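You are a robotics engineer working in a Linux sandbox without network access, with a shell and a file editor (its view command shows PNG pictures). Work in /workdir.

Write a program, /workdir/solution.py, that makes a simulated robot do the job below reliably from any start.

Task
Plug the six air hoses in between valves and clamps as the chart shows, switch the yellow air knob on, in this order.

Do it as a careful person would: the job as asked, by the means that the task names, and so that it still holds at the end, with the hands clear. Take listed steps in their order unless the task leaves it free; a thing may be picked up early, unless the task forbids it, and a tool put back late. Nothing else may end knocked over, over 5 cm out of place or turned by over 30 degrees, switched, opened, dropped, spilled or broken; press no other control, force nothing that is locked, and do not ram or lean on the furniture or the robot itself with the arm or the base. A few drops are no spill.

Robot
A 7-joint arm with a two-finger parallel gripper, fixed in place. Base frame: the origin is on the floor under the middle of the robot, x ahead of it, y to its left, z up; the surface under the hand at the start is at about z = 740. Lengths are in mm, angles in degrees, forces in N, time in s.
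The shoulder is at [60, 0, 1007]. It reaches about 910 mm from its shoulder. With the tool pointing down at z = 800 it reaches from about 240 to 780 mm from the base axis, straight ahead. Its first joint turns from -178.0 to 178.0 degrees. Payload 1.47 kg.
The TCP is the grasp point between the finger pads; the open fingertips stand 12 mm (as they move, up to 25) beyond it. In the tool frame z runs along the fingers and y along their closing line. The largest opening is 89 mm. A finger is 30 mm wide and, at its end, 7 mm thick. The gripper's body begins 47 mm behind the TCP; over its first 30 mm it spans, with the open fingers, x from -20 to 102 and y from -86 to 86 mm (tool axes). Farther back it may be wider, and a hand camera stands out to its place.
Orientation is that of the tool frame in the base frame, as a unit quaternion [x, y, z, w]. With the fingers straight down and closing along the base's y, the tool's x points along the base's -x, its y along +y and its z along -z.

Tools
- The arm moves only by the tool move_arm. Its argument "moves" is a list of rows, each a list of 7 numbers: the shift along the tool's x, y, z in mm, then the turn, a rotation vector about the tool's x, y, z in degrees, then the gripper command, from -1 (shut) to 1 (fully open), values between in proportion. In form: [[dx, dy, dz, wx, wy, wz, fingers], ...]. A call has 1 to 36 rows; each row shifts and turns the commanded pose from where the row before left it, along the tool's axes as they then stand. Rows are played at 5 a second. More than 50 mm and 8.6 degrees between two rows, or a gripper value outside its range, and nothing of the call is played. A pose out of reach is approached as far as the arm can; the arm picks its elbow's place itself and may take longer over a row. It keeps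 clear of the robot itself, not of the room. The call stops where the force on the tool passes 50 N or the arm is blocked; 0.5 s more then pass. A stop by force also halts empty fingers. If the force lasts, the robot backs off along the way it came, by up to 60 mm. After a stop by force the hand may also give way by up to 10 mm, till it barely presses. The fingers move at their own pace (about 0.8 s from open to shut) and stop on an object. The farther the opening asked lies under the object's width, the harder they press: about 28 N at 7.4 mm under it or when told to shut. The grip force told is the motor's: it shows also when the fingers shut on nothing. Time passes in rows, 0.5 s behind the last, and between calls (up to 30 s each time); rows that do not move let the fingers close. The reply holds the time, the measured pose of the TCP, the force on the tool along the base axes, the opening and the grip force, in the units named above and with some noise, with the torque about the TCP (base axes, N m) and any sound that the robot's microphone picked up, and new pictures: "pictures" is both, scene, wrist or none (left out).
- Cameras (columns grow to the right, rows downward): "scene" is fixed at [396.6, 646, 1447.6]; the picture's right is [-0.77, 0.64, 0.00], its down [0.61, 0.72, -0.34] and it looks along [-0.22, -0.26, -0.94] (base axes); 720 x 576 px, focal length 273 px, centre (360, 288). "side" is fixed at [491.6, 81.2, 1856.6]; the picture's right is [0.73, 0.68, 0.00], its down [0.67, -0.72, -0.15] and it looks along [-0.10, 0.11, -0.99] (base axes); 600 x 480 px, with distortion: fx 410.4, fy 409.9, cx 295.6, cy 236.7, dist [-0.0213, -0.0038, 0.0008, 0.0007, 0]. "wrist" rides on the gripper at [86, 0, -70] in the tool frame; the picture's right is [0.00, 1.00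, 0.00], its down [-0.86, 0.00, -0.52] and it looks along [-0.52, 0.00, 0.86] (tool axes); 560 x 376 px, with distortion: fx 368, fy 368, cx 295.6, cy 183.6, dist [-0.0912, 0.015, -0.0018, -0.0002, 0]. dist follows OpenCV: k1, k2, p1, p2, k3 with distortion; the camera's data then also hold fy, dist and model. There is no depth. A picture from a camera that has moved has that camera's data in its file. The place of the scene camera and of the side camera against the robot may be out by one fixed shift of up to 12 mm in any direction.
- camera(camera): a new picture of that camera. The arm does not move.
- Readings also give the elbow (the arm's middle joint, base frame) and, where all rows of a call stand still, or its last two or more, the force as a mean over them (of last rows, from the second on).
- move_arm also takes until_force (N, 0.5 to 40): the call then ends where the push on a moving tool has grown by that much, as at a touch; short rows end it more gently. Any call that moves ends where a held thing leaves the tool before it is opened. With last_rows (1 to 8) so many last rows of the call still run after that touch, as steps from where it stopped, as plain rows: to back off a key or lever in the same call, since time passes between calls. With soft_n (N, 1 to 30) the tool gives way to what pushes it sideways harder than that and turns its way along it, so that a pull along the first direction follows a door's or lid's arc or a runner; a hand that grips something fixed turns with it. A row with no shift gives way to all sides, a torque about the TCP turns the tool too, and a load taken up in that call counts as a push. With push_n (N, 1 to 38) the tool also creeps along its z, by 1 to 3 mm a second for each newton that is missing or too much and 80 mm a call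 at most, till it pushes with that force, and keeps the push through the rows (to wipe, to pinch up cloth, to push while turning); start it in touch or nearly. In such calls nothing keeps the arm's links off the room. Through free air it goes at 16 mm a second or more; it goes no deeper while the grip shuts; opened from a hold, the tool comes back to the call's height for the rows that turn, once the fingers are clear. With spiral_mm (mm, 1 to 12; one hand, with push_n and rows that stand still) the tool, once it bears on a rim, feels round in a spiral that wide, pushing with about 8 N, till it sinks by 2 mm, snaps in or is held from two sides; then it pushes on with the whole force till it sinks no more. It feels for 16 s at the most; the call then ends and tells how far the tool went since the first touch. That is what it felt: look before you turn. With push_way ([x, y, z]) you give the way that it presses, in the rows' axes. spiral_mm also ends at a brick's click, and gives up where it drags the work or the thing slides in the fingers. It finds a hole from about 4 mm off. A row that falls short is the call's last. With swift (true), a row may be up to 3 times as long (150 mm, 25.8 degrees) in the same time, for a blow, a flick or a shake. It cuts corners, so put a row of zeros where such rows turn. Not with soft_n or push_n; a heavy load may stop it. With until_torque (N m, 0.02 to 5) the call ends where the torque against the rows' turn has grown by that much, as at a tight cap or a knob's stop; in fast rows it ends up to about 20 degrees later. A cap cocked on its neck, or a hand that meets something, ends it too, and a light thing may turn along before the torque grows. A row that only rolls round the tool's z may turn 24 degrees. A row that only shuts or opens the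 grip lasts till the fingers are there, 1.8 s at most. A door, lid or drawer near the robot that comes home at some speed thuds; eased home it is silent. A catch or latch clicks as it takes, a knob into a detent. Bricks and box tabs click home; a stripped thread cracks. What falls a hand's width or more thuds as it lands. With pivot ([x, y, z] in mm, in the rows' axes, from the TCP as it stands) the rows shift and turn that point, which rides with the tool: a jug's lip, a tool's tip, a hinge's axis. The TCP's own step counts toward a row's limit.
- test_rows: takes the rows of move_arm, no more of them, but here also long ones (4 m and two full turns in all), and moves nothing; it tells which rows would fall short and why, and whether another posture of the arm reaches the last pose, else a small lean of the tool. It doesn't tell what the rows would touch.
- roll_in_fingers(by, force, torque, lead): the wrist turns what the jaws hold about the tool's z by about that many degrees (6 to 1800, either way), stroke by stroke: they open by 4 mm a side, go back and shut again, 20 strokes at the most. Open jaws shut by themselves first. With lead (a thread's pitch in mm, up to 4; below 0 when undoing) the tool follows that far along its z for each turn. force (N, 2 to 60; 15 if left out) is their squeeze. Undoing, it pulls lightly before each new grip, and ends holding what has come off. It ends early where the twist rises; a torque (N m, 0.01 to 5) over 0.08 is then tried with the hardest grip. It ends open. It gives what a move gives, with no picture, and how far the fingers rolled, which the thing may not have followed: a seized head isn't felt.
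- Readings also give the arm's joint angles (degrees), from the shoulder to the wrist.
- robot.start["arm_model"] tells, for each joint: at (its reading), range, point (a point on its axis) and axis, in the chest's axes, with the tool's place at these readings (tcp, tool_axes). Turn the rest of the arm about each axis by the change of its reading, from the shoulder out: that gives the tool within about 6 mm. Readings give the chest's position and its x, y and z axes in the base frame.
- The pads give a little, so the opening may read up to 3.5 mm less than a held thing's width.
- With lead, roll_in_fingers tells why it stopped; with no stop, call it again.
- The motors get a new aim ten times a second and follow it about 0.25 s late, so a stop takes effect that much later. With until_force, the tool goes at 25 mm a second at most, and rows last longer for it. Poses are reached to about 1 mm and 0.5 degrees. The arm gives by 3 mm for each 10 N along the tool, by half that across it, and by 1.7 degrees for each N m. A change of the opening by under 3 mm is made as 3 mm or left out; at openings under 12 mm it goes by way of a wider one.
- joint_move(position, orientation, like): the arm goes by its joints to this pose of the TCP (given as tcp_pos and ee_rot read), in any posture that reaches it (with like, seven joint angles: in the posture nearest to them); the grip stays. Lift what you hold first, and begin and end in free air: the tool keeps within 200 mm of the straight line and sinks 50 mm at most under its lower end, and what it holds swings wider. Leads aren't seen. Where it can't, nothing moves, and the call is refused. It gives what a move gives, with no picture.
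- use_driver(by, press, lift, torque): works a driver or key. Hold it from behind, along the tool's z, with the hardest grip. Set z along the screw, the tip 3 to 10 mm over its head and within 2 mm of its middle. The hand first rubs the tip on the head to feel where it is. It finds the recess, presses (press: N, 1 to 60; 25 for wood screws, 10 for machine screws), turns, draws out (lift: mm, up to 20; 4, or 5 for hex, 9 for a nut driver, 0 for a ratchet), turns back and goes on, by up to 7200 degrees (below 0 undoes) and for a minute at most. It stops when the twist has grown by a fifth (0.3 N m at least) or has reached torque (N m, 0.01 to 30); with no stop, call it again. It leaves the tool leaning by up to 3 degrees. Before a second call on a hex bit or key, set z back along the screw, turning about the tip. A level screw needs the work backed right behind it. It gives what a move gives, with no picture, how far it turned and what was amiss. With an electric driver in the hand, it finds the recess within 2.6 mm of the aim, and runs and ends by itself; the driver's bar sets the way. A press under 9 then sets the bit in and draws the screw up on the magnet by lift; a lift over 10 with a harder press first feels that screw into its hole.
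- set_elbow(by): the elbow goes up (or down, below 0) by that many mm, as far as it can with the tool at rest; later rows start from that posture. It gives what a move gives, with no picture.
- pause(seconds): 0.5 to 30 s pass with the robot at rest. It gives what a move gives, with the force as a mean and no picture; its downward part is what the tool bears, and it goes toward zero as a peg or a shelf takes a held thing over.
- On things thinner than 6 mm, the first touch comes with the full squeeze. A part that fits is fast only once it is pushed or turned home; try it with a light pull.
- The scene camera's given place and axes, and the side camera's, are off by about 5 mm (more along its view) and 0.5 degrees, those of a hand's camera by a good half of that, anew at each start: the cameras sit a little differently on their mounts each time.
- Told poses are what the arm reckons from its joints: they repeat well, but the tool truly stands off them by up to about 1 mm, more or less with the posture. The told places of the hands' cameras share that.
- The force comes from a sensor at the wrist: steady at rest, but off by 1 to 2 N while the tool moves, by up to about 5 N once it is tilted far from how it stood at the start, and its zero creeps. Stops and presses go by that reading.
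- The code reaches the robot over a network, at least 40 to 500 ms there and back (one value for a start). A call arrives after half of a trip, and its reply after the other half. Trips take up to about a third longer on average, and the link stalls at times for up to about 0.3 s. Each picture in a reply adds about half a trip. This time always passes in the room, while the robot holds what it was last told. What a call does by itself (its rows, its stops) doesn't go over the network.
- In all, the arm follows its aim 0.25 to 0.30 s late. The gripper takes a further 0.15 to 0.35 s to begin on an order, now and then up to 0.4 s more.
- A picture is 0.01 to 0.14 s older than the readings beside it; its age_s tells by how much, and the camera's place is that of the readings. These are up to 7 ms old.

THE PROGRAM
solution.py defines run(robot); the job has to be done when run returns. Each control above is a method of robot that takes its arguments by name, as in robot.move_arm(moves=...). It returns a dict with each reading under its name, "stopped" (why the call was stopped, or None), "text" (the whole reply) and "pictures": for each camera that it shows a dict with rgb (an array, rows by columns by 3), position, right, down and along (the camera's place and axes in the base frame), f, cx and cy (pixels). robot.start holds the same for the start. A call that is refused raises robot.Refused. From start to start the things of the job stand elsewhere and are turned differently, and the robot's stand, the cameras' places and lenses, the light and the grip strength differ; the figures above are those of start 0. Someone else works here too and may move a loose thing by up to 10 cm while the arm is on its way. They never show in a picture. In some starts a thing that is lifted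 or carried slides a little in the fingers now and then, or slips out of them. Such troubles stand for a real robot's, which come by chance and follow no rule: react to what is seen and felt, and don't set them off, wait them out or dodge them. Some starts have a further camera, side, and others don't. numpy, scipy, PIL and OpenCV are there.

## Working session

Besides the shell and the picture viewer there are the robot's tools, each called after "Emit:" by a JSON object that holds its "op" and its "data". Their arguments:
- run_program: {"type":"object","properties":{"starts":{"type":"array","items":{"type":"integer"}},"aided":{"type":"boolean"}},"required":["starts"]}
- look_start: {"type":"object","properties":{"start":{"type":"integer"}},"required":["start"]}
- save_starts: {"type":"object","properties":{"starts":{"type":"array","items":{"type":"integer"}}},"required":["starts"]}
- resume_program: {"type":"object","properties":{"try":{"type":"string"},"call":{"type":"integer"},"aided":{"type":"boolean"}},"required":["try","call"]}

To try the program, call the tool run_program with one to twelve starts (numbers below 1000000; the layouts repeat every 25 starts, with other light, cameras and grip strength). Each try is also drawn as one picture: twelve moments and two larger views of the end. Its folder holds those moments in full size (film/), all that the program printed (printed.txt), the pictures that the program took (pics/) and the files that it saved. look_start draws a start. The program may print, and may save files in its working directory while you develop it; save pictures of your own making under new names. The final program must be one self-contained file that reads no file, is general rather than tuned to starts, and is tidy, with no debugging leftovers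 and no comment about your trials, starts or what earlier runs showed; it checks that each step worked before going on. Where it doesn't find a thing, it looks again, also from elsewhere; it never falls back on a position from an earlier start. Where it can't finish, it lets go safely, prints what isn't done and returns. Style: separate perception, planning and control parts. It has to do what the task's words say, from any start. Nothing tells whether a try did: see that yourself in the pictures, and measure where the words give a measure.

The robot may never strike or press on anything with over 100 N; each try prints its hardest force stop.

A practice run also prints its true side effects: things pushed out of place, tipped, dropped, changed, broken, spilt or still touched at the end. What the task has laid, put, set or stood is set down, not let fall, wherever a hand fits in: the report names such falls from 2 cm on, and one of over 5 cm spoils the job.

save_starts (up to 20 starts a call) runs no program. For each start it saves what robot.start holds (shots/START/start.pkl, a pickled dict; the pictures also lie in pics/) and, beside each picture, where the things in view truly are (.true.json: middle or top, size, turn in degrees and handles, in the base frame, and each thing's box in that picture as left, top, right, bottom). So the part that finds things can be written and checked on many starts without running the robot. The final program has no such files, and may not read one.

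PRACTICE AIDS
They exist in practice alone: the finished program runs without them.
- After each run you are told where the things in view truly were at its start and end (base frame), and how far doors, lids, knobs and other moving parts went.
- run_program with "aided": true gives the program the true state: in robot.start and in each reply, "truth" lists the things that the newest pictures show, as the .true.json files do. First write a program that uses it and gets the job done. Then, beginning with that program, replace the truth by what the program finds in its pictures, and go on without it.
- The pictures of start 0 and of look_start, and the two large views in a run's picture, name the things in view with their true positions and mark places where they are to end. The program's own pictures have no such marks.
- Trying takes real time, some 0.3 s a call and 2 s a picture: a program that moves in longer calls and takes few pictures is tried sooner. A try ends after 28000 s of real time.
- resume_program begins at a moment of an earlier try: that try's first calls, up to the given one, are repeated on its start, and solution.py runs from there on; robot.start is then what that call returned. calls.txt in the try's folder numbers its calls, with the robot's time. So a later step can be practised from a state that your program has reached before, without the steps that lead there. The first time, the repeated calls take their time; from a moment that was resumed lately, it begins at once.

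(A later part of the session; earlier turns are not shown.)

```bash
cd /workdir; cat src/e_plans.py
```

```text
def grip_for(slant, depth):
    """A plug as it lies in the fingers, slanting towards the camera's side.

    One corner of the fingertips reaches past the plug's axis by the depth; the other stays behind
    the collar's face, so that it clears the port.
    """
    s, c = np.sin(np.radians(slant)), np.cos(np.radians(slant))
    axis, under = np.array([s, 0, c]), np.array([-c, 0, s])
    corner = np.array([-15.0, 0, fingertip_z(PLUG_WIDTH)])
    return Plug(corner - depth * under - (3.5 - 30 * s) * axis, axis)


BENCH_GRIP = grip_for(36, 6.5)
FIRM_GRIP = grip_for(36, 11)
LOOSE_END_GRIPS = [(0.0, FIRM_GRIP), (4.0, grip_for(30, 11)), (4.0, grip_for(42, 11)),
                   (15.0, BENCH_GRIP), (25.0, grip_for(52, 11))]
OPENING = 28.0
TWIST = 7.0
LIFT = 330.0
SLACK_SPAN = 250.0
# Where a free plug hangs, by the side on which it lay: (angle from the fingers' lean, reach).
USUAL_HANGS = {1: (-71.0, 67.0), -1: (71.0, 67.0)}


def holding_pose(grip, plug, forward):
    """The tool's pose that has a plug in this grip, with the fingers leaning forward past it."""
    def axes(axis, beyond):
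        beyond = unit(beyond - (beyond @ axis) * axis)
        return np.column_stack([axis, beyond, np.cross(axis, beyond)])

    R = axes(plug.axis, forward) @ axes(grip.axis, UP).T
    return Pose(plug.centre - R @ grip.centre, R)


def crowding(take, beads):
    """How closely the open fingers pass beads on their way down; infinite if they meet one."""
    points = np.stack([take.pose.raised(height).to_local(beads[:, :3]) for height in (0, 6)])
    space = (box_distance(points, finger_boxes(take.opening)) - beads[:, 3]).min()
    return 8 * max(3.5 - space, 0) if space > 1 else np.inf


def tangle_cost(hose):
    """How badly a hose may catch on others when it is lifted by its first plug.

    It comes free best when it lies on top nearest to its bend, and the crossed leg trails. Its own
    other leg stays hooked over the lifted one if it lies across that.
    """
    own = 90.0 * (hose.hooked > 0)
    if not hose.crossed:
        return own
    middle = len(hose.line) // 2
    above = min(hose.crossed, key=lambda crossing: abs(crossing[0] - middle))[1]
    if all(clearly > 0 for _, clearly in hose.crossed):
        return own + 5.0
    held_leg = np.mean([place for place, _ in hose.crossed]) < middle
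    return own + 20.0 + 200.0 * (above < 0) + 100.0 * held_leg


@dataclass
class Take:
    """A way to take a hose and lift it."""
    hose: Hose
    pose: Pose
    opening: float
    width: float
    from_bench: bool = True
    port: tuple = None
    top: Pose = None
    posture: np.ndarray = None

    def lead_in(self, room):
        hover = backed_off(self.pose, 50).raised(15 * self.from_bench)
        return [room.above(hover.raised(30)), hover]


def plan_lift(room, take, near):
    """Add to a take where it lifts the hose, and the posture; returns its cost and last posture."""
    if not np.isfinite(room.brushing([take.pose.raised(3)], take.opening)[0]):
        return None
    u, v, _ = room.panel.to_local((take.hose.line[0] + take.hose.line.mean(axis=0)) / 2)
    heights = [LIFT] if take.from_bench else [LIFT + 170, LIFT + 80, LIFT]
    for height, inward in itertools.product(heights, (0, 60, 120)):
        over = room.place(max(u, -90), v, take.pose.p[2] + height)
        take.top = Pose(over - inward * heading(bearing(over)), take.pose.R)
        found = best_posture(room, take.lead_in(room) + [take.pose, take.pose.raised(80), take.top],
                             near)
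        if found:
            take.posture = found[1]
            return found[0] + 0.1 * inward, found[2]
    return None


def repeat_cost(hose, places):
    """What speaks against a hose that has a plug at some places, above all its first plug."""
    return sum(50 * (distance(place, plug.centre) < 25)
               for place in places for plug in hose.plugs + hose.plugs[:1])


def overhangs(room, plug):
    """Whether a plug lies so far over the bench's edge that it may droop."""
    return room.panel.to_local(plug.centre)[0] < BENCH_FRONT + 6


def plan_pick(room, ends, beads, near):
    """The best of some (cost, hose) to take by its first plug in the grip for plugging; or None."""
    options = []
    for cost, hose in ends:
        take = Take(hose, holding_pose(BENCH_GRIP, hose.plugs[0], -UP), OPENING, PLUG_WIDTH)
        cost += tangle_cost(hose) + crowding(take, beads)
        if (tangle_cost(hose) < 10 and cost < np.inf and not overhangs(room, hose.plugs[0])
                and (lift := plan_lift(room, take, near))):
            options.append((cost + lift[0], take))
    return min(options, key=lambda option: option[0])[1] if options else None


def pinch_pose(spot, towards, lean, bench):
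    """Fingers round a spot, just over the bench, leaning this way with the camera on top."""
    s, c = np.sin(np.radians(lean)), np.cos(np.radians(lean))
    x, z = c * towards + s * UP, s * towards - c * UP
    height = spot[2] - bench - 1
    inward = min(15.0, height / (2 * s + 1e-6))
    held = [inward - 15, 0, fingertip_z(PLUG_WIDTH) - (height - inward * s) / c]
    R = np.column_stack([x, np.cross(z, x), z])
    return Pose(spot - R @ held, R)


def pinch_options(room, hose, beads):
    """Ways to take a hose by its first plug or leg: (cost, take, plug if the leg were stiff)."""
    plug, bench = hose.plugs[0], room.panel.p[2] + BENCH_Z
    spots = [(50.0 * overhangs(room, plug), plug.at(-8), plug, PLUG_WIDTH)]
    for k in (3, 5, 7, 10, 13, 17):
        along = unit(hose.line[k - 1] - hose.line[k + 1])
        ahead = PLUG_TIP + k * HOSE_LENGTH / (len(hose.line) - 1)
        spots.append((25.0 + k, hose.line[k], Plug(hose.line[k] + ahead * along, along),
                      2 * HOSE_RADIUS))
    options = []
    for (cost, spot, stiff, width), skew, sense, lean in itertools.product(
            spots, (0, -20, 20, -35, 35), (1, -1), (0, 20, 35)):
        take = Take(hose, pinch_pose(spot, turn(UP, skew) @ stiff.axis * sense, lean, bench),
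                    width + 11 + 0.45 * abs(skew), width)
        cost += 0.6 * abs(skew) + 0.2 * lean + crowding(take, beads)
        if (lean or not skew) and cost < np.inf:
            options.append((cost, take, stiff))
    return options


def stub_hose(plug, side=1):
    """A hose of which only one plug is known."""
    return Hose((plug,), plug.at(np.linspace(-PLUG_TIP, -50, 5)), side)


def stray_options(room, plug):
    """Ways to pinch a plug that lies or stands anyhow, or its hose: (cost, take, plug)."""
    hose, options = stub_hose(plug), []
    leans = [(0, 0)] + list(itertools.product((20, 35, 50), HEADINGS[::2]))
    for (cost, station, width), (lean, angle), flip, aside in itertools.product(
            ((0, -9, PLUG_WIDTH), (25, -32, 2 * HOSE_RADIUS)), leans, (1, -1), (-9, 0, 9)):
        z = room.way(angle, lean)
        y = flip * unit(np.cross(z, plug.axis))
        R = np.column_stack([np.cross(y, z), y, z])
        pose = Pose(plug.at(station) - R @ [aside, 0, fingertip_z(width) - 6], R)
        if abs(z @ plug.axis) < 0.87 and abs(y[2]) < 0.4:
            take = Take(hose, pose, width + 12, width, from_bench=False)
            brushed = room.brushing([pose.raised(1.5), backed_off(pose, 30)], take.opening).max()
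            if np.isfinite(brushed):
                options.append((cost + 0.3 * lean + abs(aside) + brushed, take, plug))
    return options


# How a hose comes to lie when it is lowered by a plug: along that plug, and towards the other leg.
LAID_HOSE = along_line(np.array([[25.0, 0], [-100, 0], [-160, 10], [-185, 45], [-160, 80],
                                 [-100, 95], [25, 115]]), np.arange(0, 6.01, 0.1))


def laid_line(plug, side):
    angle = bearing(plug.axis)
    return plug.centre + LAID_HOSE @ [heading(angle), heading(angle + 90 * side)]


def laying_places(room, hose, half, others):
    """Where to lay a hose's first plug so that it is easy to pick: (cost, plug), best first."""
    places, wanted = [], np.array([80, 70, 30] if hose.untwisted else [110, 110, 110])
    for u, v, off in itertools.product(range(-100, 151, 25), range(225, 551, 25),
                                       (0, 20, -20, 40, -40, 60, -60, 80, -80)):
        centre = room.place(u, half * v, LYING_Z)
        plug = Plug(centre, heading(bearing(centre - SHOULDER) + off))
        line = laid_line(plug, hose.side)
        local = room.panel.to_local(line)
        margins = np.array([local[:, 0].min() - BENCH_FRONT + 20, local[-1, 0] - BENCH_FRONT - 30,
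                            room.open_distance(line + 40 * UP).min()])
        if margins.min() < 30:
            continue
        apart = distance(line[:, None], others[:, :3]).min(axis=1, initial=100.0)
        if apart[:7].min() > 26:
            cost = (1.5 * np.sum(apart < 15) + 25 * (apart[-3:].min() < 30) + 0.15 * abs(off)
                    + 0.1 * abs(distance(centre[:2], SHOULDER[:2]) - 520)
                    + 0.2 * np.maximum(wanted - margins, 0).sum())
            places.append((cost, plug))
    return sorted(places, key=lambda place: place[0])


def plan_laying(room, take, stiff, places, near):
    """How the hand sets down the plug of a take: (cost, poses, posture) or None.

    A hose that may hang askew is drawn sideways on the way, or it could stay standing as a loop.
    """
    grip, drawn = stiff.to_local(take.pose), 0 if take.hose.untwisted else 60 * take.hose.side
    for cost, plug in places[:200:4]:
        down, pick = (holding_pose(hold, plug, -UP) for hold in (grip, BENCH_GRIP))
        if take.from_bench:
            swing = turn(UP, bearing(plug.axis) - bearing(stiff.axis))
            down = take.pose.turned(swing, stiff.centre).shifted(plug.centre - stiff.centre)
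        lowest = down.to_world(hand_points(take.width, 200)[0])[:, 2].min()
        down = down.raised(room.panel.p[2] + BENCH_Z + 1 - lowest)
        over = down.shifted(drawn * np.cross(UP, plug.axis))
        way = [over.raised(LIFT), over.raised(70), down.raised(30), down]
        if room.reach_cost(way[0]) + room.reach_cost(pick) < 70 and np.isfinite(
                room.brushing([way[1], down.raised(3), pick.raised(3)], OPENING).sum()):
            found = best_posture(room, way, near)
            if found and best_posture(room, [pick, pick.raised(LIFT)], near):
                return cost + found[0], way, found[1]
    return None


def plan_fetch(room, options, beads, half, near):
    """The best of some (cost, take, plug) to lay a hose ready on one half of the bench.

    Returns the take, and the poses and the posture for laying it down; or None.
    """
    plans, places = [], {}
    for cost, take, stiff in sorted(options, key=lambda option: option[0]):
        if plans and (len(plans) > 3 or cost > min(plan[0] for plan in plans) - 30):
            break
        lift = plan_lift(room, take, near)
        if lift is None:
            continue
        if id(take.hose) not in places:
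            own = bench_beads([take.hose], take.hose.plugs)
            others = beads[distance(beads[:, None], own).min(axis=1) > 0.1]
            places[id(take.hose)] = laying_places(room, take.hose, half, others)
        laying = plan_laying(room, take, stiff, places[id(take.hose)], lift[1])
        if laying:
            plans.append((cost + lift[0] + laying[0], take, *laying[1:]))
    return min(plans, key=lambda plan: plan[0])[1:] if plans else None


def plan_nudge(room, hose, sense, near):
    """How the shut fingers push over a hose that stands on edge: (poses, posture) or None."""
    along, options = hose.plugs[0].axis, []
    aside, spot = sense * np.cross(UP, along), hose.line[len(hose.line) // 3]
    for flip, lean in itertools.product((1, -1), (0, 25)):
        pose = pinch_pose(spot, flip * along, lean, room.panel.p[2] + BENCH_Z).raised(8)
        start, end = pose.shifted(-45 * aside), pose.shifted(65 * aside)
        way = [room.above(start.raised(80)), start, end, room.above(end.raised(80))]
        if (np.isfinite(room.brushing(densified(way), 0.0).sum())
                and (found := best_posture(room, way, near))):
            options.append((found[0] + lean, way, found[1]))
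    return min(options, key=lambda option: option[0])[1:] if options else None


def bench_beads(hoses, plugs):
    return np.vstack([np.empty((0, 4))] + [hose_beads(hose.line) for hose in hoses]
                     + [plug_beads(plug) for plug in plugs])


def approach_costs(room, poses, beads=()):
    """For each pose at a plug, the cost of getting there and away again."""
    costs = room.brushing([pose.raised(2) for pose in poses], OPENING, beads)
    for k in np.nonzero(costs < 300)[0]:
        way = densified([poses[k], *room.way_out(poses[k])], 30)
        costs[k] = (max(costs[k], *room.brushing(way[1:], OPENING, beads))
                    + room.trouble_cost(poses[k])
                    + max(room.reach_cost(way[0]), room.reach_cost(way[-1])) / 2)
    return costs


def seating_options(room, grip, port, first=None):
    """Ways to put a plug into a port, given the hose's first port if that is in: (cost, pose)."""
    plug = room.seated_plug(port)
    own = beside_hand(arch_beads(room.seated_plug(first), plug)) if first else ()
    poses = [holding_pose(grip, plug, room.way(angle)) for angle in HEADINGS]
    twisted = sum(room.brushing([pose.turned(turn(UP, angle), plug.centre).raised(2)
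                                 for pose in poses], PLUG_WIDTH) for angle in (TWIST, -TWIST))
    costs = approach_costs(room, poses, own)
    return [(cost, pose) for cost, other, pose in zip(costs, twisted, poses)
            if np.isfinite(cost + other)]


def second_seatings(room, first, port, grips=LOOSE_END_GRIPS):
    """A hose's second port, and for each grip the ways to put its plug in."""
    return port, [(grip, [(cost + extra, seat)
                          for cost, seat in seating_options(room, grip, port, first)])
                  for extra, grip in grips]


def carrying_ways(room, plug, first, port):
    """Ways round a hose's first port for its second plug: {angle swept: [(cost, places)]}."""
    anchor = room.seated_plug(first)
    ends = np.array([plug.centre, room.seated_plug(port).centre]) - anchor.centre
    start, shares, ways = bearing(ends[0]), np.linspace(0, 1, 13), {}
    short = wrapped(bearing(ends[1]) - start)
    sweeps = [sweep for sweep in (short, short - 360 * np.sign(short)) if abs(sweep) < 230]
    for sweep, out, up in itertools.product(sweeps, (0, 35, 70, -35), (55, 110, 170, 230)):
        radii = np.linspace(*np.hypot(*ends.T[:2]), len(shares)) + out * np.sin(np.pi * shares)
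        if not out or 55 < radii[len(radii) // 2] <= radii.max() < 225:
            heights = np.sqrt(np.clip(SLACK_SPAN ** 2 - radii ** 2, 55 ** 2, up ** 2))
            places = [anchor.centre + radius * heading(start + share * sweep) + height * UP
                      for share, radius, height in zip(shares, radii, heights)]
            pressed = max(room.pressing(anchor, Plug(place, -UP)) for place in places)
            cost = 0.7 * pressed + 0.1 * (abs(out) + up) + 0.2 * abs(sweep)
            ways.setdefault(sweep, []).append((cost, places))
    return {sweep: sorted(found, key=lambda way: way[0])[:6] for sweep, found in ways.items()}


@dataclass(eq=False)
class Transfer:
    """A way to bring a hose's loose plug to its port."""
    cost: float
    grip: Plug
    take: Pose
    seat: Pose
    places: list
    swivel: float
    tilt: np.ndarray
    posture: np.ndarray = None

    def carry(self):
        """Where the tool is at the places and how it is turned, as the plug comes upright."""
        left = np.linspace(1, 0, len(self.places))[:, None]
        R = (Rotation.from_rotvec(ramp(left, 0.3, 1) * self.tilt, degrees=True)
             * Rotation.from_rotvec(-left * self.swivel * UP, degrees=True)).as_matrix()
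        return self.places - R @ self.seat.R @ self.grip.centre, R @ self.seat.R

    def path(self):
        return [self.take, *map(Pose, *self.carry()), self.seat]

    def within_reach(self):
        p, R = self.carry()
        return spare_reach(np.einsum("ni,nij->nj", SHOULDER - p, R)).min() > 5


def transfer_options(room, plug, first, grip, seatings, ways):
    """Transfers in one grip, in groups that differ only in their way through the air.

    The hand never passes under the hose's arch, which would wind that round it. Twisting the hose
    or turning the hand far costs extra.
    """
    inward = bearing(room.seated_plug(first).centre - plug.centre)
    own = beside_hand(room.loose_arches.get(first, arch_beads(room.seated_plug(first), plug)))
    hinge, tilt = unit(np.cross(-UP, plug.axis)), angle_between(-UP, plug.axis)
    takes = [holding_pose(grip, plug, turn(hinge, tilt) @ heading(yaw)) for yaw in HEADINGS]
    groups = []
    for cost, take, yaw in zip(approach_costs(room, takes, own), takes, HEADINGS):
        for (extra, seat), sweep in itertools.product(seatings, ways):
            twist = wrapped(bearing(seat.R[:, 2]) - inward - sweep) - wrapped(yaw - inward)
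            total = cost + extra + 0.2 * max(abs(twist) - 45, 0) + 0.1 * abs(sweep + twist)
            if np.isfinite(total):
                groups.append([Transfer(total + detour, grip, take, seat, places, sweep + twist,
                                        tilt * hinge * (tilt > 12))
                               for detour, places in ways[sweep]])
    return groups


def plan_transfer(room, plug, first, seatings, near, limit=600.0, patience=150):
    """The best transfer for a loose plug, given the port and each grip's seatings; or None."""
    port, by_grip = seatings
    ways, best = carrying_ways(room, plug, first, port), None
    groups = [group for grip, seats in by_grip
              for group in transfer_options(room, plug, first, grip, seats, ways)]
    groups = ([option for option in group if option.within_reach()]
              for group in sorted(groups, key=lambda group: group[0].cost))
    for group in itertools.islice(filter(None, groups), patience):
        if group[0].cost + 20 > limit:
            break
        for option in group:
            brushed = room.brushing(densified(option.path(), 60)[1:-1], PLUG_WIDTH).max()
            option.cost += brushed
            if brushed < 5:
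                break
        option = min(group[:group.index(option) + 1], key=lambda other: other.cost)
        path = room.way_out(option.take)[::-1] + option.path() + room.way_out(option.seat)
        found = best_posture(room, path, near) if option.cost + 20 < limit else None
        if found and option.cost + found[0] / 3 < limit:
            option.cost, option.posture = option.cost + found[0] / 3, found[1]
            best, limit = option, option.cost
    return best


@dataclass
class Placing:
    """A way to put in a hose's first plug.

    The hose comes down a little aside, so that its free plug touches open ground and is then
    dragged to where it stands.
    """
    cost: float
    ports: tuple
    seat: Pose
    aside: np.ndarray
    landing: Plug
    posture: np.ndarray = None

    def way_in(self, room):
        over = self.seat.shifted(self.aside)
        return [room.above(over.raised(360)), over.raised(240), over.raised(70),
                self.seat.raised(50)]

    def path(self, room):
        return self.way_in(room) + [self.seat] + room.way_out(self.seat)


def landing_cost(room, spots):
    """How likely a plug that comes down at one of these spots is to be out of the hand's reach."""
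    u, v, _ = room.panel.to_local(spots).T
    tall = [box for box in PANEL_PARTS if box[5] > 760] + [CLAMP_ROW]
    space = np.minimum.reduce([box_distance(np.column_stack([u, v, 0 * u + 765]), tall),
                               u - BENCH_FRONT, CHART_FOOT - u])
    return 250 * ramp(space, 34, 0).mean()


def placing_for(room, ports, seat, hang):
    """The placing that goes with a way to seat the first plug and with how its hose hangs."""
    held, angle = room.seated_plug(ports[0]), bearing(seat.R[:, 2]) + hang[0]
    spots = np.array([held.centre + share * hang[1] * heading(angle + off)
                      for share in (1, 0.82, 1.18) for off in (0, -22, 22)])
    cost, off = min((0.6 * landing_cost(room, spots + 6 * heading(angle + off)) + 0.1 * abs(off)
                     + 0.4 * landing_cost(room, spots + 30 * heading(angle + off)), off)
                    for off in (0, 45, -45, 90, -90))
    u, v, _ = room.panel.to_local(spots[0] + 6 * heading(angle + off))
    floor = 750 if box_distance(np.array([u, v, 745]), PANEL_PARTS[:1]) < 0 else BENCH_Z
    placing = Placing(cost, ports, seat, 32 * heading(angle + off),
                      Plug(room.place(u, v, floor + PLUG_TIP), -UP))
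    placing.cost += (room.brushing(densified(placing.way_in(room)[1:], 50), PLUG_WIDTH).max()
                     + 0.5 * room.pressing(held, placing.landing)
                     + sum(100 * (distance(place, placing.landing.centre) < 40)
                           for place in room.tried_landings))
    return placing


def plan_placings(room, ports, grip, hangs, near):
    """The best placing for each of some ways in which the hose may hang, under the same keys."""
    seconds = {order: second_seatings(room, *order, LOOSE_END_GRIPS[:1])
               for order in (ports, ports[::-1])}
    firsts = [(cost, order, seat) for order in seconds
              for cost, seat in seating_options(room, grip, order[0])]
    best = {}
    for key, hang in hangs.items():
        options, limit = [], 600
        for cost, order, seat in firsts:
            options.append(placing_for(room, order, seat, hang))
            options[-1].cost += cost
        for placing in sorted(options, key=lambda option: option.cost):
            found = placing.cost + 50 < limit and best_posture(room, placing.path(room), near)
            if found:
                rest = plan_transfer(room, placing.landing, placing.ports[0],
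                                     seconds[placing.ports], found[2], limit - placing.cost, 30)
                if rest:
                    placing.cost, placing.posture = placing.cost + rest.cost, found[1]
                    best[key], limit = placing, placing.cost
    return best


def rated_ends(hoses, placings):
    """Each hose from either plug, with how much worse than the best it is to begin there."""
    ends = [end for hose in hoses for end in (hose, hose.reversed())]
    costs = [placings[end.side].cost + 6 * end.warp if end.side in placings else np.inf
             for end in ends]
    return [(min(cost - min(costs), 200.0), end) for cost, end in zip(costs, ends)]


def hiding_place(room, port):
    """Where the loose plug of a port's hose would be hardest to see."""
    spots = [room.seated_plug(port).centre + 95 * heading(angle) - 25 * UP for angle in HEADINGS]
    return Plug(max(spots, key=lambda spot: landing_cost(
        room, spot + np.array([30 * heading(angle) for angle in HEADINGS]))), -UP)


def plan_replugging(room, ports, first, near):
    """How to pull out a hose's first plug and place it anew, turned: (take, placing) or None."""
    plug, arch = room.seated_plug(first), room.loose_arches[first]
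    poses = [holding_pose(FIRM_GRIP, plug, room.way(angle)) for angle in HEADINGS]
    costs, loose = approach_costs(room, poses, beside_hand(arch[::-1])), arch[-1, :3] - plug.centre
    takes = {}
    for k in np.argsort(costs)[:np.isfinite(costs).sum()]:
        take = Take(stub_hose(plug), poses[k], OPENING, PLUG_WIDTH, False, first)
        if len(takes) < 4 and plan_lift(room, take, near):
            takes[k] = take
    hangs = {k: (bearing(loose) - bearing(poses[k].R[:, 2]), np.clip(np.hypot(*loose[:2]), 66, 120))
             for k in takes}
    emptied = copy.deepcopy(room)
    emptied.unseat(first)
    placings = plan_placings(emptied, ports, FIRM_GRIP, hangs, near)
    best = min(placings, key=lambda k: costs[k] + placings[k].cost, default=None)
    return None if best is None else (takes[best], placings[best])


def plan_order(chart):
    """The pairs of ports by the hoses' names, in an order that keeps the later ports within reach.

    The middle clamp comes first, and a blue hose before the longer red one that arches past it.
    """
    links = sorted(chart.items(), key=lambda link: (abs(CLAMPS[link[1]]), -CLAMPS[link[1]]))
    return {f"the {colour} hose {valve}-{clamp}": ((valve, colour), (clamp, colour))
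            for group in (links[:2], links[2:]) for colour in ("blue", "red")
            for valve, clamp in group}


def plan_exits(room, pose, opening):
    """Ways from a plug into open air that differ in where they rise, the clearest first."""
    exits = []
    for back, aside in itertools.product((70, 120, 170), (0, 40, -40)):
        out = backed_off(pose, back).shifted(aside * pose.R[:, 1])
        way = [backed_off(pose, 40), out, room.above(out)]
        cost = (room.brushing(densified(way, 45), opening).max() + room.reach_cost(out) / 2
                + 0.3 * (back + abs(aside)))
        exits.append((cost, way))
    return [way for cost, way in sorted(exits, key=lambda way: way[0]) if np.isfinite(cost)]


def plan_knob(room, angle, near):
    """Poses that hold the knob and turn it from an angle to on: (poses, posture) or None."""
    top, options = room.panel.to_world(KNOB), []
    for flip, lean in itertools.product((0, 180), (0, 15, -15, 30, -30)):
        upright = pinch_pose(top - 7 * UP, room.way(angle + flip), 0, top[2] - 15)
        hold = upright.turned(turn(upright.R[:, 1], lean), top - 7 * UP)
        poses = [hold.turned(turn(UP, part), top) for part in np.linspace(0, 93 - angle, 8)]
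        ends = [room.above(pose.raised(40)) for pose in (poses[0], poses[-1])]
        brushed = room.brushing([pose.raised(z) for pose in poses for z in (25, 80)], OPENING).max()
        found = best_posture(room, [ends[0], *poses, ends[1]], near)
        if found:
            options.append((brushed + 0.3 * abs(lean) + found[0], poses, found[1]))
    return min(options, key=lambda option: option[0])[1:] if options else None
```

```bash
cd /workdir; cat src/d_postures.py
```

```text
# =================================================================================================
# Planning
# =================================================================================================

FURNITURE = [(BENCH_FRONT, 600, -1000, 1000, 0, BENCH_Z), (470, 900, -1000, 1000, 0, 2000),
             (-1500, 900, 820, 1200, 0, 2000)]
ARCH_TOP = 995.0
OWN_LEG = 12
HEADINGS = range(0, 360, 15)


@lru_cache(maxsize=None)
def hand_points(gap, spacing):
    """Points on the fingers and on the rest of the hand, in the tool frame."""
    return box_points(finger_boxes(gap), spacing / 2), box_points(body_boxes(gap), spacing)


def plug_beads(plug):
    """Balls that fill a plug, as rows of x, y, z and radius."""
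    return np.column_stack([plug.at(np.array([-19.0, -12, -4, 4, 12, 20])), [5, 7, 7, 8, 4, 3]])


def hose_beads(line):
    points = along_line(line, np.arange(0, len(line) - 0.9, 0.5))
    return np.column_stack([points, np.full(len(points), HOSE_RADIUS)])


def loose_beads(line, doubt):
    """Balls along a hose whose middle is known less well than its ends."""
    return np.column_stack([line, HOSE_RADIUS + doubt * np.bartlett(len(line))])


def arch_beads(plug, other):
    """Balls along the likely arch of a hose between two plugs."""
    t = np.linspace(0, 1, 41)[:, None]
    weights = np.hstack([(1 - t) ** 3, 3 * t * (1 - t) ** 2, 3 * t ** 2 * (1 - t), t ** 3])
    stations = -PLUG_TIP - np.outer(np.arange(20.0, 300, 8), [0, 1])
    lines = weights @ np.hstack([plug.at(stations), other.at(stations[:, ::-1])])
    lengths = np.cumsum(np.linalg.norm(np.diff(lines, axis=1, prepend=lines[:, :1]), axis=2), 1)
    best = np.abs(lengths[:, -1] - HOSE_LENGTH).argmin()
    even = np.interp(t[:, 0] * lengths[best, -1], lengths[best], np.arange(len(t)))
    return loose_beads(along_line(lines[best], even), 20)


def beside_hand(arch):
    """The beads that a hand at an arch's far end has to mind: near that end only the sure ones."""
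    return arch[(np.arange(len(arch), 0, -1) > OWN_LEG) | (arch[:, 3] < 2 * HOSE_RADIUS)]


def leaning(pose):
    """The level direction in which the fingers lean."""
    return unit(pose.R[:, 2] * [1, 1, 0])


def backed_off(pose, by=70.0):
    return pose.shifted(-by * pose.R[:, 2])


def densified(poses, step=60.0, spin=15.0):
    """The poses with so many between them that no step is longer or turns farther."""
    dense = [poses[0]]
    for a, b in zip(poses, poses[1:]):
        count = int(np.ceil(max(distance(a.p, b.p) / step, np.linalg.norm(a.turn_to(b)) / spin)))
        dense += [a.towards(b, k / count) for k in range(1, count + 1)]
    return dense


class Room:
    """What the arm has to keep clear of."""

    def __init__(self, panel):
        self.panel = panel
        self.seated = set()
        self.arches = {}
        self.loose_arches = {}
        self.refused = np.empty((0, 7))
        self.troubles, self.tried_landings = [], []

    def place(self, u, v, z):
        return self.panel.to_world(np.array([u, v, z], float))

    def way(self, angle, tilt=90.0):
        """A direction that leans from straight down towards an angle in the panel's frame."""
        return (np.sin(np.radians(tilt)) * self.panel.R @ heading(angle)
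                - np.cos(np.radians(tilt)) * UP)

    def seated_plug(self, port):
        return Plug(self.panel.to_world(PORTS[port]) + SEATED_HEIGHT * UP, -UP)

    def seat_first(self, port, loose, line=None):
        """Note a hose with one plug in a port and the other loose, and its line if that is seen."""
        self.seated.add(port)
        self.loose_arches[port] = (arch_beads(self.seated_plug(port), loose) if line is None
                                   else loose_beads(line, 5))

    def seat_second(self, first, port):
        """Note that a hose's other plug is in, too."""
        self.seated.add(port)
        self.tried_landings.clear()
        del self.loose_arches[first]
        self.arches[first, port] = arch_beads(self.seated_plug(first), self.seated_plug(port))

    def unseat(self, port):
        """Note that a port is empty again."""
        self.seated.remove(port)
        self.loose_arches.pop(port, None)
        for ports in [ports for ports in self.arches if port in ports]:
            del self.arches[ports]
            self.seat_first(ports[ports[0] == port], self.seated_plug(port))

    def furniture_distance(self, points):
        """The distance from the bench, the walls and the chart."""
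        local = self.panel.to_local(points)
        u, v, z = np.moveaxis(local, -1, 0)
        chart = np.maximum.reduce([0.95 * (CHART_FOOT + 0.3 * (z - BENCH_Z) - u), z - 1040,
                                   -220 - v, v - 420])
        return np.minimum(box_distance(local, FURNITURE), chart)

    def solid_distance(self, points):
        """The distance from the furniture, the panel's parts and the plugs that are in."""
        plugs = [(u - 7, u + 7, v - 7, v + 7, 700, z + SEATED_HEIGHT + PLUG_TIP)
                 for u, v, z in (PORTS[port] for port in self.seated)]
        gaps = self.furniture_distance(points)
        local = self.panel.to_local(points)
        low = local[..., 2] < 840
        gaps[low] = np.minimum(gaps[low], box_distance(local[low], PANEL_PARTS + plugs))
        return gaps

    def open_distance(self, points):
        """The distance from the furniture and from all space that the panel's hoses may take."""
        spaces = [(-110, 180, -150, 150, 700, 900 if self.seated else 830)]
        for beads in [*self.arches.values(), *self.loose_arches.values()]:
            local = self.panel.to_local(beads[:, :3])
            (u, v, _), (far_u, far_v, _) = local.min(axis=0) - 35, local.max(axis=0) + 35
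            spaces.append((u, far_u, v, far_v, 700, ARCH_TOP))
        return np.minimum(self.furniture_distance(points),
                          box_distance(self.panel.to_local(points), spaces))

    def brushing(self, poses, gap, beads=()):
        """For each pose, how much the hand brushes hoses; infinite where it meets a solid."""
        p, R = np.array([pose.p for pose in poses])[:, None], np.array([pose.R for pose in poses])
        fingers, body = (self.solid_distance(p + points @ np.swapaxes(R, 1, 2)).min(axis=1)
                         for points in hand_points(gap, 16))
        beads = np.vstack([np.reshape(beads, (-1, 4)), *self.arches.values()])
        apart = box_distance((beads[:, :3] - p) @ R, finger_boxes(gap) + body_boxes(gap))
        closeness = np.clip(1 - apart / (2 * beads[:, 3] + 4), 0, 1.5).max(axis=1, initial=0)
        return np.where((fingers > 2.5) & (body > 5), 200 * closeness ** 2, np.inf)

    def pressing(self, plug, other):
        """How far the hose between two plugs would have to press down those that are in."""
        beads = np.vstack([arch_beads(plug, other), plug_beads(other)])[:, None]
        under = np.vstack([np.empty((0, 4)), *self.arches.values()])
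        over = ramp(distance(beads[..., :2], under[:, :2]), 22 + under[:, 3], 8)
        return (over * (under[:, 2] + 2 * HOSE_RADIUS - beads[..., 2])).max(initial=0)

    def above(self, pose):
        """A pose raised into open air, and drawn towards the robot as far as its reach demands."""
        outline = pose.to_world(np.vstack(hand_points(FULL_GAP, 200)))
        for inward in (0, 30, 60, 90, 120):
            shifts = np.outer(np.arange(0.0, 400, 20), UP) - inward * heading(bearing(pose.p))
            clear = self.open_distance(outline + shifts[:, None]).min(axis=1) > 20
            high = pose.shifted(shifts[clear.argmax() if clear.any() else -1])
            if len(inverse_kinematics(high)) > 25:
                break
        return high

    def way_out(self, pose):
        """From a pose at a plug, back along the fingers and then up into open air."""
        out = backed_off(pose)
        return [out, self.above(out)]

    def reach_cost(self, pose):
        """How awkward the best posture for a pose is."""
        q = inverse_kinematics(pose)
        q = q[::len(q) // 40 + 1]
        return posture_cost(q[self.arm_clearance(q) > 0]).min(initial=np.inf)

    def trouble_cost(self, pose):
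        """What speaks against a pose like those in which something went wrong."""
        return sum(60 for other in self.troubles
                   if distance(pose.p, other.p) < 110 and np.linalg.norm(pose.turn_to(other)) < 22)

    def arm_clearance(self, q):
        """How far the links keep from the room, and the hand from the robot itself."""
        origins, axes = link_frames(q)
        upper = segment_points(origins[..., 0, :], origins[..., 3, :], 4)
        crook = origins[..., 3, :] + axes[..., 3, :, 0] * LINK_A[4]
        fore = segment_points(crook, origins[..., 4, :], 5)
        flange = origins[..., 6, :] - axes[..., 6, :, 2] * LINK_D[6]
        wrist = np.stack([origins[..., 4, :], flange], axis=-2)
        bulge = origins[..., 3:4, :] + ELBOW_BULGE * axes[..., 3:4, :, 2]
        links = np.concatenate([upper[..., 1:, :], bulge, fore, wrist], axis=-2)
        corners = np.array([[0, 0, 0], [0, 0, -80], [0, 0, -150], [80, 0, -82.0]])
        hand = origins[..., 6:, :] + corners @ np.swapaxes(axes[..., 6, :, :], -1, -2)
        column = np.broadcast_to(segment_points(SHOULDER - 330 * UP, SHOULDER, 5),
                                 upper.shape[:-2] + (5, 3))
        trunk = np.concatenate([column, upper], axis=-2)
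        outer = np.concatenate([hand, wrist], axis=-2)
        from_refused = np.abs(q[..., None, :4] - self.refused[:, :4]).max(axis=-1)
        return np.minimum.reduce([
            self.furniture_distance(links).min(axis=-1) - 70,
            distance(np.concatenate([links, hand], axis=-2)[..., :2], MAST).min(axis=-1) - 140,
            distance(outer[..., None, :], trunk[..., None, :, :]).min(axis=(-1, -2)) - 140,
            distance(hand[..., None, :], fore[..., None, :, :]).min(axis=(-1, -2)) - 95,
            from_refused.min(axis=-1, initial=999) - 12])

    def air_around(self, q, held=None):
        """How far arm and hand keep from everything, and the hose of a held plug if there is one.

        That hose also has to hang over the bench.
        """
        origins, axes = link_frames(q)
        tcp, R = origins[..., 6, :], axes[..., 6, :, :]
        outline = tcp[..., None, :] + np.vstack(hand_points(FULL_GAP, 200)) @ np.swapaxes(R, -1, -2)
        gaps = [self.open_distance(outline).min(axis=-1) - 10, self.arm_clearance(q),
                outline[..., 2].min(axis=-1) - BENCH_Z - 45]
        if held is not None:
            end = tcp - (280 + 100 * R[..., 2, :] @ held.axis)[..., None] * UP
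            gaps += [self.open_distance(end), self.panel.to_local(end)[..., 0] - BENCH_FRONT]
        return np.minimum.reduce(gaps)


def posture_cost(q):
    """Low where the elbow is up, the wrist is bent the usual way and no joint is near a limit."""
    elbow = link_frames(q)[0][..., 3, 2]
    return (2 * np.maximum(25 - joint_margin(q), 0) + 60 * ramp(q[..., 5], 25, -15)
            + 0.3 * np.maximum(SHOULDER[2] + 150 - elbow, 0)
            + 0.2 * np.maximum(np.abs(q[..., 2]) - 70, 0) + 6 * np.maximum(q[..., 3] - 156, 0))


def travel(q, other):
    return np.abs(q - other).max(axis=-1) + 0.3 * np.abs(q - other).sum(axis=-1)


def best_posture(room, poses, near):
    """How the arm best follows some poses: (cost, first posture, last posture) or None."""
    q = inverse_kinematics(poses[0])
    q = q[room.arm_clearance(q) > 0]
    if not len(q):
        return None
    effort = 0.15 * travel(q, near)
    order = np.argsort(effort + posture_cost(q))[:120]
    chosen = order[::max(len(order) // 30, 1)]
    trail, kept = track(q[chosen], densified(poses))
    kept &= (room.arm_clearance(trail) > 0).all(axis=0)
    jerk = np.abs(np.diff(trail, axis=0, prepend=trail[:1])).max(axis=(0, 2))
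    wrist_flips = np.ptp(np.sign(trail[..., 5]), axis=0) > 0
    cost = (effort[chosen] + posture_cost(trail).max(axis=0) + np.maximum(jerk - 20, 0)
            + 120 * wrist_flips)
    best = np.where(kept & (jerk < 50), cost, np.inf).argmin()
    return (cost[best], trail[0, best], trail[-1, best]) if kept[best] and jerk[best] < 50 else None


def tipping(q):
    """By how many degrees the hand is rolled or tilted too far for a hose that hangs from it.

    A hose that is swung over sideways keeps a kink.
    """
    height = link_frames(q)[1][..., 6, 2, :]
    roll, tilt = np.degrees(np.arcsin(np.clip([np.abs(height[..., 1]), height[..., 2]], -1, 1)))
    return np.maximum(roll - 15, tilt + 25)


def upright_postures(start, goal):
    """Postures between two others in which the fingers point straight down."""
    places, found = link_frames(np.array([start, goal]))[0][:, 6], []
    line = segment_points(start, goal, 9)
    for place, rise, yaw in itertools.product(segment_points(*places, 3), (20, 100), HEADINGS[::2]):
        R = np.column_stack([heading(yaw), heading(yaw - 90), -UP])
        q = inverse_kinematics(Pose(place + rise * UP, R))
        found += list(q[np.argsort(travel(q[:, None], line).min(axis=1))[:2]])
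    return np.reshape(found, (-1, 7))


def route_stops(room, start, goal, held):
    """The two ends, and postures in open air that may serve between them."""
    chance = np.random.default_rng(0)
    vias = (start + chance.uniform(0, 1, (900, 1)) * (goal - start)
            + chance.normal(0, 1, (900, 7)) * chance.choice([8, 16, 30, 50], (900, 1)))
    if held is not None:
        vias = np.vstack([upright_postures(start, goal), vias[tipping(vias) < 0]])
    vias = vias[(joint_margin(vias) > 5) & (room.air_around(vias, held) > 15)]
    return np.vstack([start, goal, vias[:200]])


def plan_route(room, start, goal, held=None):
    """Postures that lead through open air to the goal, also for a held plug's hose; or None."""
    stops = route_stops(room, start, goal, held)
    cramped = np.minimum(room.air_around(stops, held), 0)
    fading = ramp(np.linspace(0, 1, 26), 0.6, 0.2)

    @lru_cache(maxsize=None)
    def passable(a, b):
        least = np.minimum(cramped[a] * fading + cramped[b] * fading[::-1], max(cramped.min(), -15))
        return (room.air_around(segment_points(stops[a], stops[b], 26), held) > least - 3).all()

    places = link_frames(stops)[0][:, 6]
    costs = 20 + travel(stops[:, None], stops) + 0.1 * distance(places[:, None], places)
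    if held is not None:
        tipped = np.max([tipping(share * stops[:, None] + (1 - share) * stops)
                         for share in (1 / 8, 2 / 8, 3 / 8, 4 / 8)], axis=0)
        costs += 3 * np.maximum(tipped, tipped.T).clip(0) ** 2
    for _ in range(1500):
        lengths, before = dijkstra(costs, indices=1, return_predecessors=True)
        if not np.isfinite(lengths[0]):
            break
        route = [0]
        while route[-1] != 1:
            route.append(before[route[-1]])
        blocked = [step for step in zip(route, route[1:]) if not passable(*step)]
        if not blocked:
            return list(stops[route[1:]])
        for a, b in blocked:
            costs[a, b] = costs[b, a] = np.inf
    return None


def swings_wide(start, goal):
    """Whether the tool strays far from the straight line between two postures."""
    path = link_frames(segment_points(start, goal, 15))[0][:, 6]
    line = segment_points(path[0], path[-1], 40)
    return (distance(path[:, None], line).min(axis=1).max() > 160
            or path[:, 2].min() < line[:, 2].min() - 35 or np.abs(goal - start).max() > 150)


def looking_pose(target, way, reach, down):
    """The tool's pose with its camera looking this way at a target; down is the picture's."""
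    way = unit(way)
    right = unit(np.cross(down, way))
    R = np.column_stack([right, np.cross(way, right), way]) @ LENS_AXES
    return Pose(target - reach * way - R @ LENS_PLACE, Rotation.from_matrix(R).as_matrix())


def best_viewpoints(room, poses, near):
    """The postures for those of some (penalty, pose) that lie in open air, the easiest first."""
    options = []
    for penalty, pose in sorted(poses, key=lambda pair: pair[0]):
        if len(options) > 2 and penalty > min(cost for cost, _ in options) - 25:
            break
        found = best_posture(room, [pose], near)
        if found and room.air_around(found[1]) > 0:
            options.append((penalty + found[0], found[1]))
    return [posture for _, posture in sorted(options, key=lambda option: option[0])]


def side_views(room, place, earlier, reach):
    """Poses to see a place from a new side and past the panel's parts: (penalty, pose)."""
    spots = place + np.array([15 * heading(angle) - depth * UP
                              for angle in range(0, 360, 60) for depth in (0, 12)])
    spots = spots[box_distance(room.panel.to_local(spots), PANEL_PARTS) > 0]
    poses = []
    for angle, tilt in itertools.product(range(-140, 141, 20), (30, 42, 54)):
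        way = room.way(angle, tilt)
        eye = place - reach * way
        hidden = box_range(room.panel, PANEL_PARTS, eye, unit(spots - eye)) < distance(spots, eye)
        apart = [angle_between(way, view.eye.R[:, 2]) for view in earlier]
        penalty = (15 * hidden.sum() + abs(tilt - 50) + 4 * max(50 - min(apart, default=50), 0)
                   + 2 * max(max(apart, default=0) - 90, 0))
        poses += [(penalty, looking_pose(place, way, reach, room.way(angle + roll)))
                  for roll in (0, 70, -70)]
    return poses
```

```bash
cd /workdir; cat src/f_control.py
```

```text
# =================================================================================================
# Control
# =================================================================================================

# Rounds of places at which a plug feels for its port: (along the fingers' lean, aside).
PROBES = (((1.5, 0), (4.5, 0), (-1.5, 0)),
          ((0, 0), (3, 0), (7, 0), (-4, 0), (-7, 0), (1.5, 2.5), (1.5, -2.5)))


class Setback(Exception):
    """A step did not work."""


class Refusal(Setback):
    """The arm cannot get to a posture from where it is."""


class DeadEnd(Setback):
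    """Trying the same step again would not help."""


class Arm:
    """Moves the hand, keeps the latest readings and takes the wrist camera's pictures."""

    def __init__(self, robot):
        self.robot = robot
        self.mount, self.white, self.panel = np.zeros(6), np.ones(3), None
        self.sounds = ""
        self.note(robot.start)
        self.opening, self.tare = FULL_GAP, self.force

    def note(self, reply):
        """Take the readings from a reply."""
        self.reply = reply
        self.pose = Pose(np.array(reply["tcp_pos"], float),
                         Rotation.from_quat(reply["ee_rot"]).as_matrix())
        self.joints = np.array(reply["joint angles"], float)
        self.force = np.array(reply["contact_force"], float)
        self.gap = float(reply["finger_gap"])
        self.sounds += str(reply.get("heard") or "")

    def heard(self, sound):
        """Whether there was such a sound since this was last asked."""
        before, self.sounds = self.sounds, self.sounds.replace(sound, "")
        return before != self.sounds

    @property
    def holding(self):
        return self.opening == 0 and self.gap > 2

    def rows(self, poses, step, spin):
        """The rows for move_arm that lead through poses."""
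        path = densified([self.pose] + poses, step, spin)
        grip = float(np.clip(2 * self.opening / FULL_GAP - 1, -1, 1))
        return [[*a.to_local(b.p).tolist(), *(a.turn_to(b) @ a.R).tolist(), grip]
                for a, b in zip(path, path[1:])] or [[0.0] * 6 + [grip]]

    def play(self, poses, step=40.0, spin=8.0, **options):
        """Move through poses; tell whether the arm was stopped on the way."""
        rows = self.rows(poses, step, spin)
        for first in range(0, len(rows), 36):
            self.note(self.robot.move_arm(moves=rows[first:first + 36], **options))
            if self.reply["stopped"]:
                return True
        return False

    def go(self, *poses, step=40.0, spin=8.0, **options):
        """Move through poses, which nothing should hinder."""
        if self.play(list(poses), step, spin, **options):
            raise Setback(f"the arm was stopped: {self.reply['stopped']}")
        missed = np.linalg.norm(self.pose.turn_to(poses[-1]))
        if distance(self.pose.p, poses[-1].p) > 10 or missed > 4:
            raise Setback("the arm fell short")

    def creep(self, *poses):
        """Move through poses near the hoses, so gently that catching on one pulls no plug out."""
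        self.go(*poses, step=20, spin=6, until_force=6)

    def feel(self, pose, force, step=2.0):
        """Move towards a pose till the tool meets a force; tell whether it did."""
        return self.play([pose], step, until_force=force)

    def set_fingers(self, opening):
        self.opening = opening
        self.play([])

    def wait(self, seconds):
        self.note(self.robot.pause(seconds=seconds))

    def swing(self, room, posture, splits=3):
        """Go to a posture by the joints, in parts where the whole is too much.

        A posture that the robot refuses even from near by is shunned from then on.
        """
        origins, axes = link_frames(posture)
        if not (splits and swings_wide(self.joints, posture)):
            try:
                self.note(self.robot.joint_move(
                    position=origins[6].tolist(), like=posture.tolist(),
                    orientation=Rotation.from_matrix(axes[6]).as_quat().tolist()))
            except self.robot.Refused as refusal:
                if not splits:
                    room.refused = np.vstack([room.refused, posture])
                    raise Refusal(f"a joint move was refused: {refusal}") from refusal
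            else:
                if self.reply["stopped"]:
                    raise Setback(f"the arm was stopped: {self.reply['stopped']}")
                return
        self.swing(room, (self.joints + posture) / 2, splits - 1)
        self.swing(room, posture, splits - 1)

    def travel_to(self, room, posture, held=None):
        """Go to a posture through open air, minding the hose of a held plug where that can be."""
        route = (plan_route(room, self.joints, posture, held)
                 or plan_route(room, self.joints, posture))
        if route is None:
            raise Refusal("no way through open air")
        for via in route:
            self.swing(room, via)

    def shut_on(self, width):
        """Shut the fingers, and check that they hold something this wide."""
        self.set_fingers(0.0)
        if not width - 3.6 < self.gap < width + 3:
            raise Setback(f"the fingers shut to {self.gap:.0f} mm instead of {width:.0f} mm")

    def reach_round(self, pose):
        """Bring the open fingers round something, gently."""
        if distance(self.pose.p, pose.p) > 35:
            self.go(self.pose.towards(pose, 1 - 30 / distance(self.pose.p, pose.p)), step=15)
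        self.feel(pose, 4, step=4)
        if distance(self.pose.p, pose.p) > 4:
            raise Setback("the fingers met something")

    def settle_on_bench(self, pose):
        """Lower the fingers round something till they almost touch the bench.

        Returns how much higher than expected the thing lies.
        """
        self.go(pose.raised(14))
        self.feel(pose.raised(-4), 3)
        height = self.pose.p[2] - pose.p[2]
        if height > 2.5:
            raise Setback("the fingers came down on something")
        self.go(pose.raised(height + 1.2))
        return height + 2.5

    def touch_port(self, seat, along, aside):
        """Touch a port lightly with the held plug; returns how far the hand stays over its seat."""
        aim = seat.shifted(along * leaning(seat) + aside * seat.R[:, 1])
        self.go(self.pose.raised(max(aim.p[2] + 17 - self.pose.p[2], 0)), aim.raised(18), step=15)
        self.tare = self.force
        self.feel(aim.raised(9), 3, step=0.5)
        return self.pose.p[2] - aim.p[2]

    def enter_port(self, seat, port):
        """Find the port's hole by light touches, and work the plug into it.

        A hard touch beside the hole would swivel the plug between the pads. Returns the seat at
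        the height that the touches tell.
        """
        self.go(seat.raised(24), step=15)
        for offsets in PROBES:
            heights = {}
            for offset in offsets:
                heights[offset] = self.touch_port(seat, *offset)
                if heights[offset] < max(11.5, max(heights.values()) - 1.6):
                    break
            deepest = min(heights, key=heights.get)
            if heights[deepest] < heights[offset] - 0.2:
                self.touch_port(seat, *deepest)
            seat = seat.raised(max(max(heights.values()) - 15, 0))
            self.bear(4, self.pose)
            for along, push, about in ((0, 5, None), (0, 8, None), (0, 9, port), (-2, 9, port),
                                       (2, 9, port)):
                self.bear(push, seat.shifted(along * leaning(seat)), about)
                if self.pose.p[2] - seat.p[2] < 8.8:
                    return seat
            self.ease()
        raise Setback("the plug did not find its port")

    def bear(self, push, seat, about=None):
        """Step towards pushing down with a force, and twist to and fro about a point.

        The hand gives way along its closing line. Across that it keeps over the seat, since the
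        plug could swivel between the pads.
        """
        force, forward, side = self.force - self.tare, leaning(seat), seat.R[:, 1]
        shift = (0.25 * (force @ side) * side - np.clip(0.6 * (push - force[2]), -5, 5) * UP
                 + (0.1 * force + 0.7 * (seat.p - self.pose.p)) @ forward * forward)
        aim = Pose(self.pose.p + shift, seat.R)
        twists = [] if about is None else [TWIST, -TWIST, 0]
        self.play([aim] + [aim.turned(turn(UP, angle), about) for angle in twists], spin=4)

    def push_home(self, seat, port):
        """Press the plug ever harder, twisting it lest it bind; tell whether it snapped in."""
        self.heard("snap")
        self.bear(10, seat)
        for along, push in ((0, 16), (0, 19), (-2, 17), (2, 17), (0, 22), (-3.5, 19), (3.5, 19),
                            (0, 25)):
            for about in (None, port):
                self.bear(push, seat.shifted(along * leaning(seat)), about)
                if self.heard("snap"):
                    return True
        return False

    def ease(self):
        """Take the push off the held plug."""
        for _ in range(3):
            if abs(self.force[2] - self.tare[2]) > 4:
                self.bear(2, self.pose)

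    def resists(self, way):
        """Whether the held plug withstands a light pull this way."""
        start = self.pose
        self.feel(start.shifted(7 * way), 4, step=0.7)
        gone = (self.pose.p - start.p) @ way
        self.go(start, step=2)
        return gone < 5.5

    def pull_out(self, port):
        """Draw the held plug out of its port."""
        seat, self.tare = self.pose, self.force
        for pull, about in itertools.product((10, 14, 18, 22, 26), (None, None, port)):
            self.bear(-pull, seat, about)
            if self.heard("pop") or self.pose.p[2] - seat.p[2] > 12:
                return
        self.ease()
        raise Setback("the plug did not come out")

    def look(self):
        """A new picture from the wrist camera."""
        reply = self.robot.camera(camera="wrist")
        self.sounds += str(reply.get("heard") or "")
        view = View(reply["pictures"]["wrist"], self.pose, self.gap)
        view.correct(self.mount, self.white, self.panel)
        return view
```

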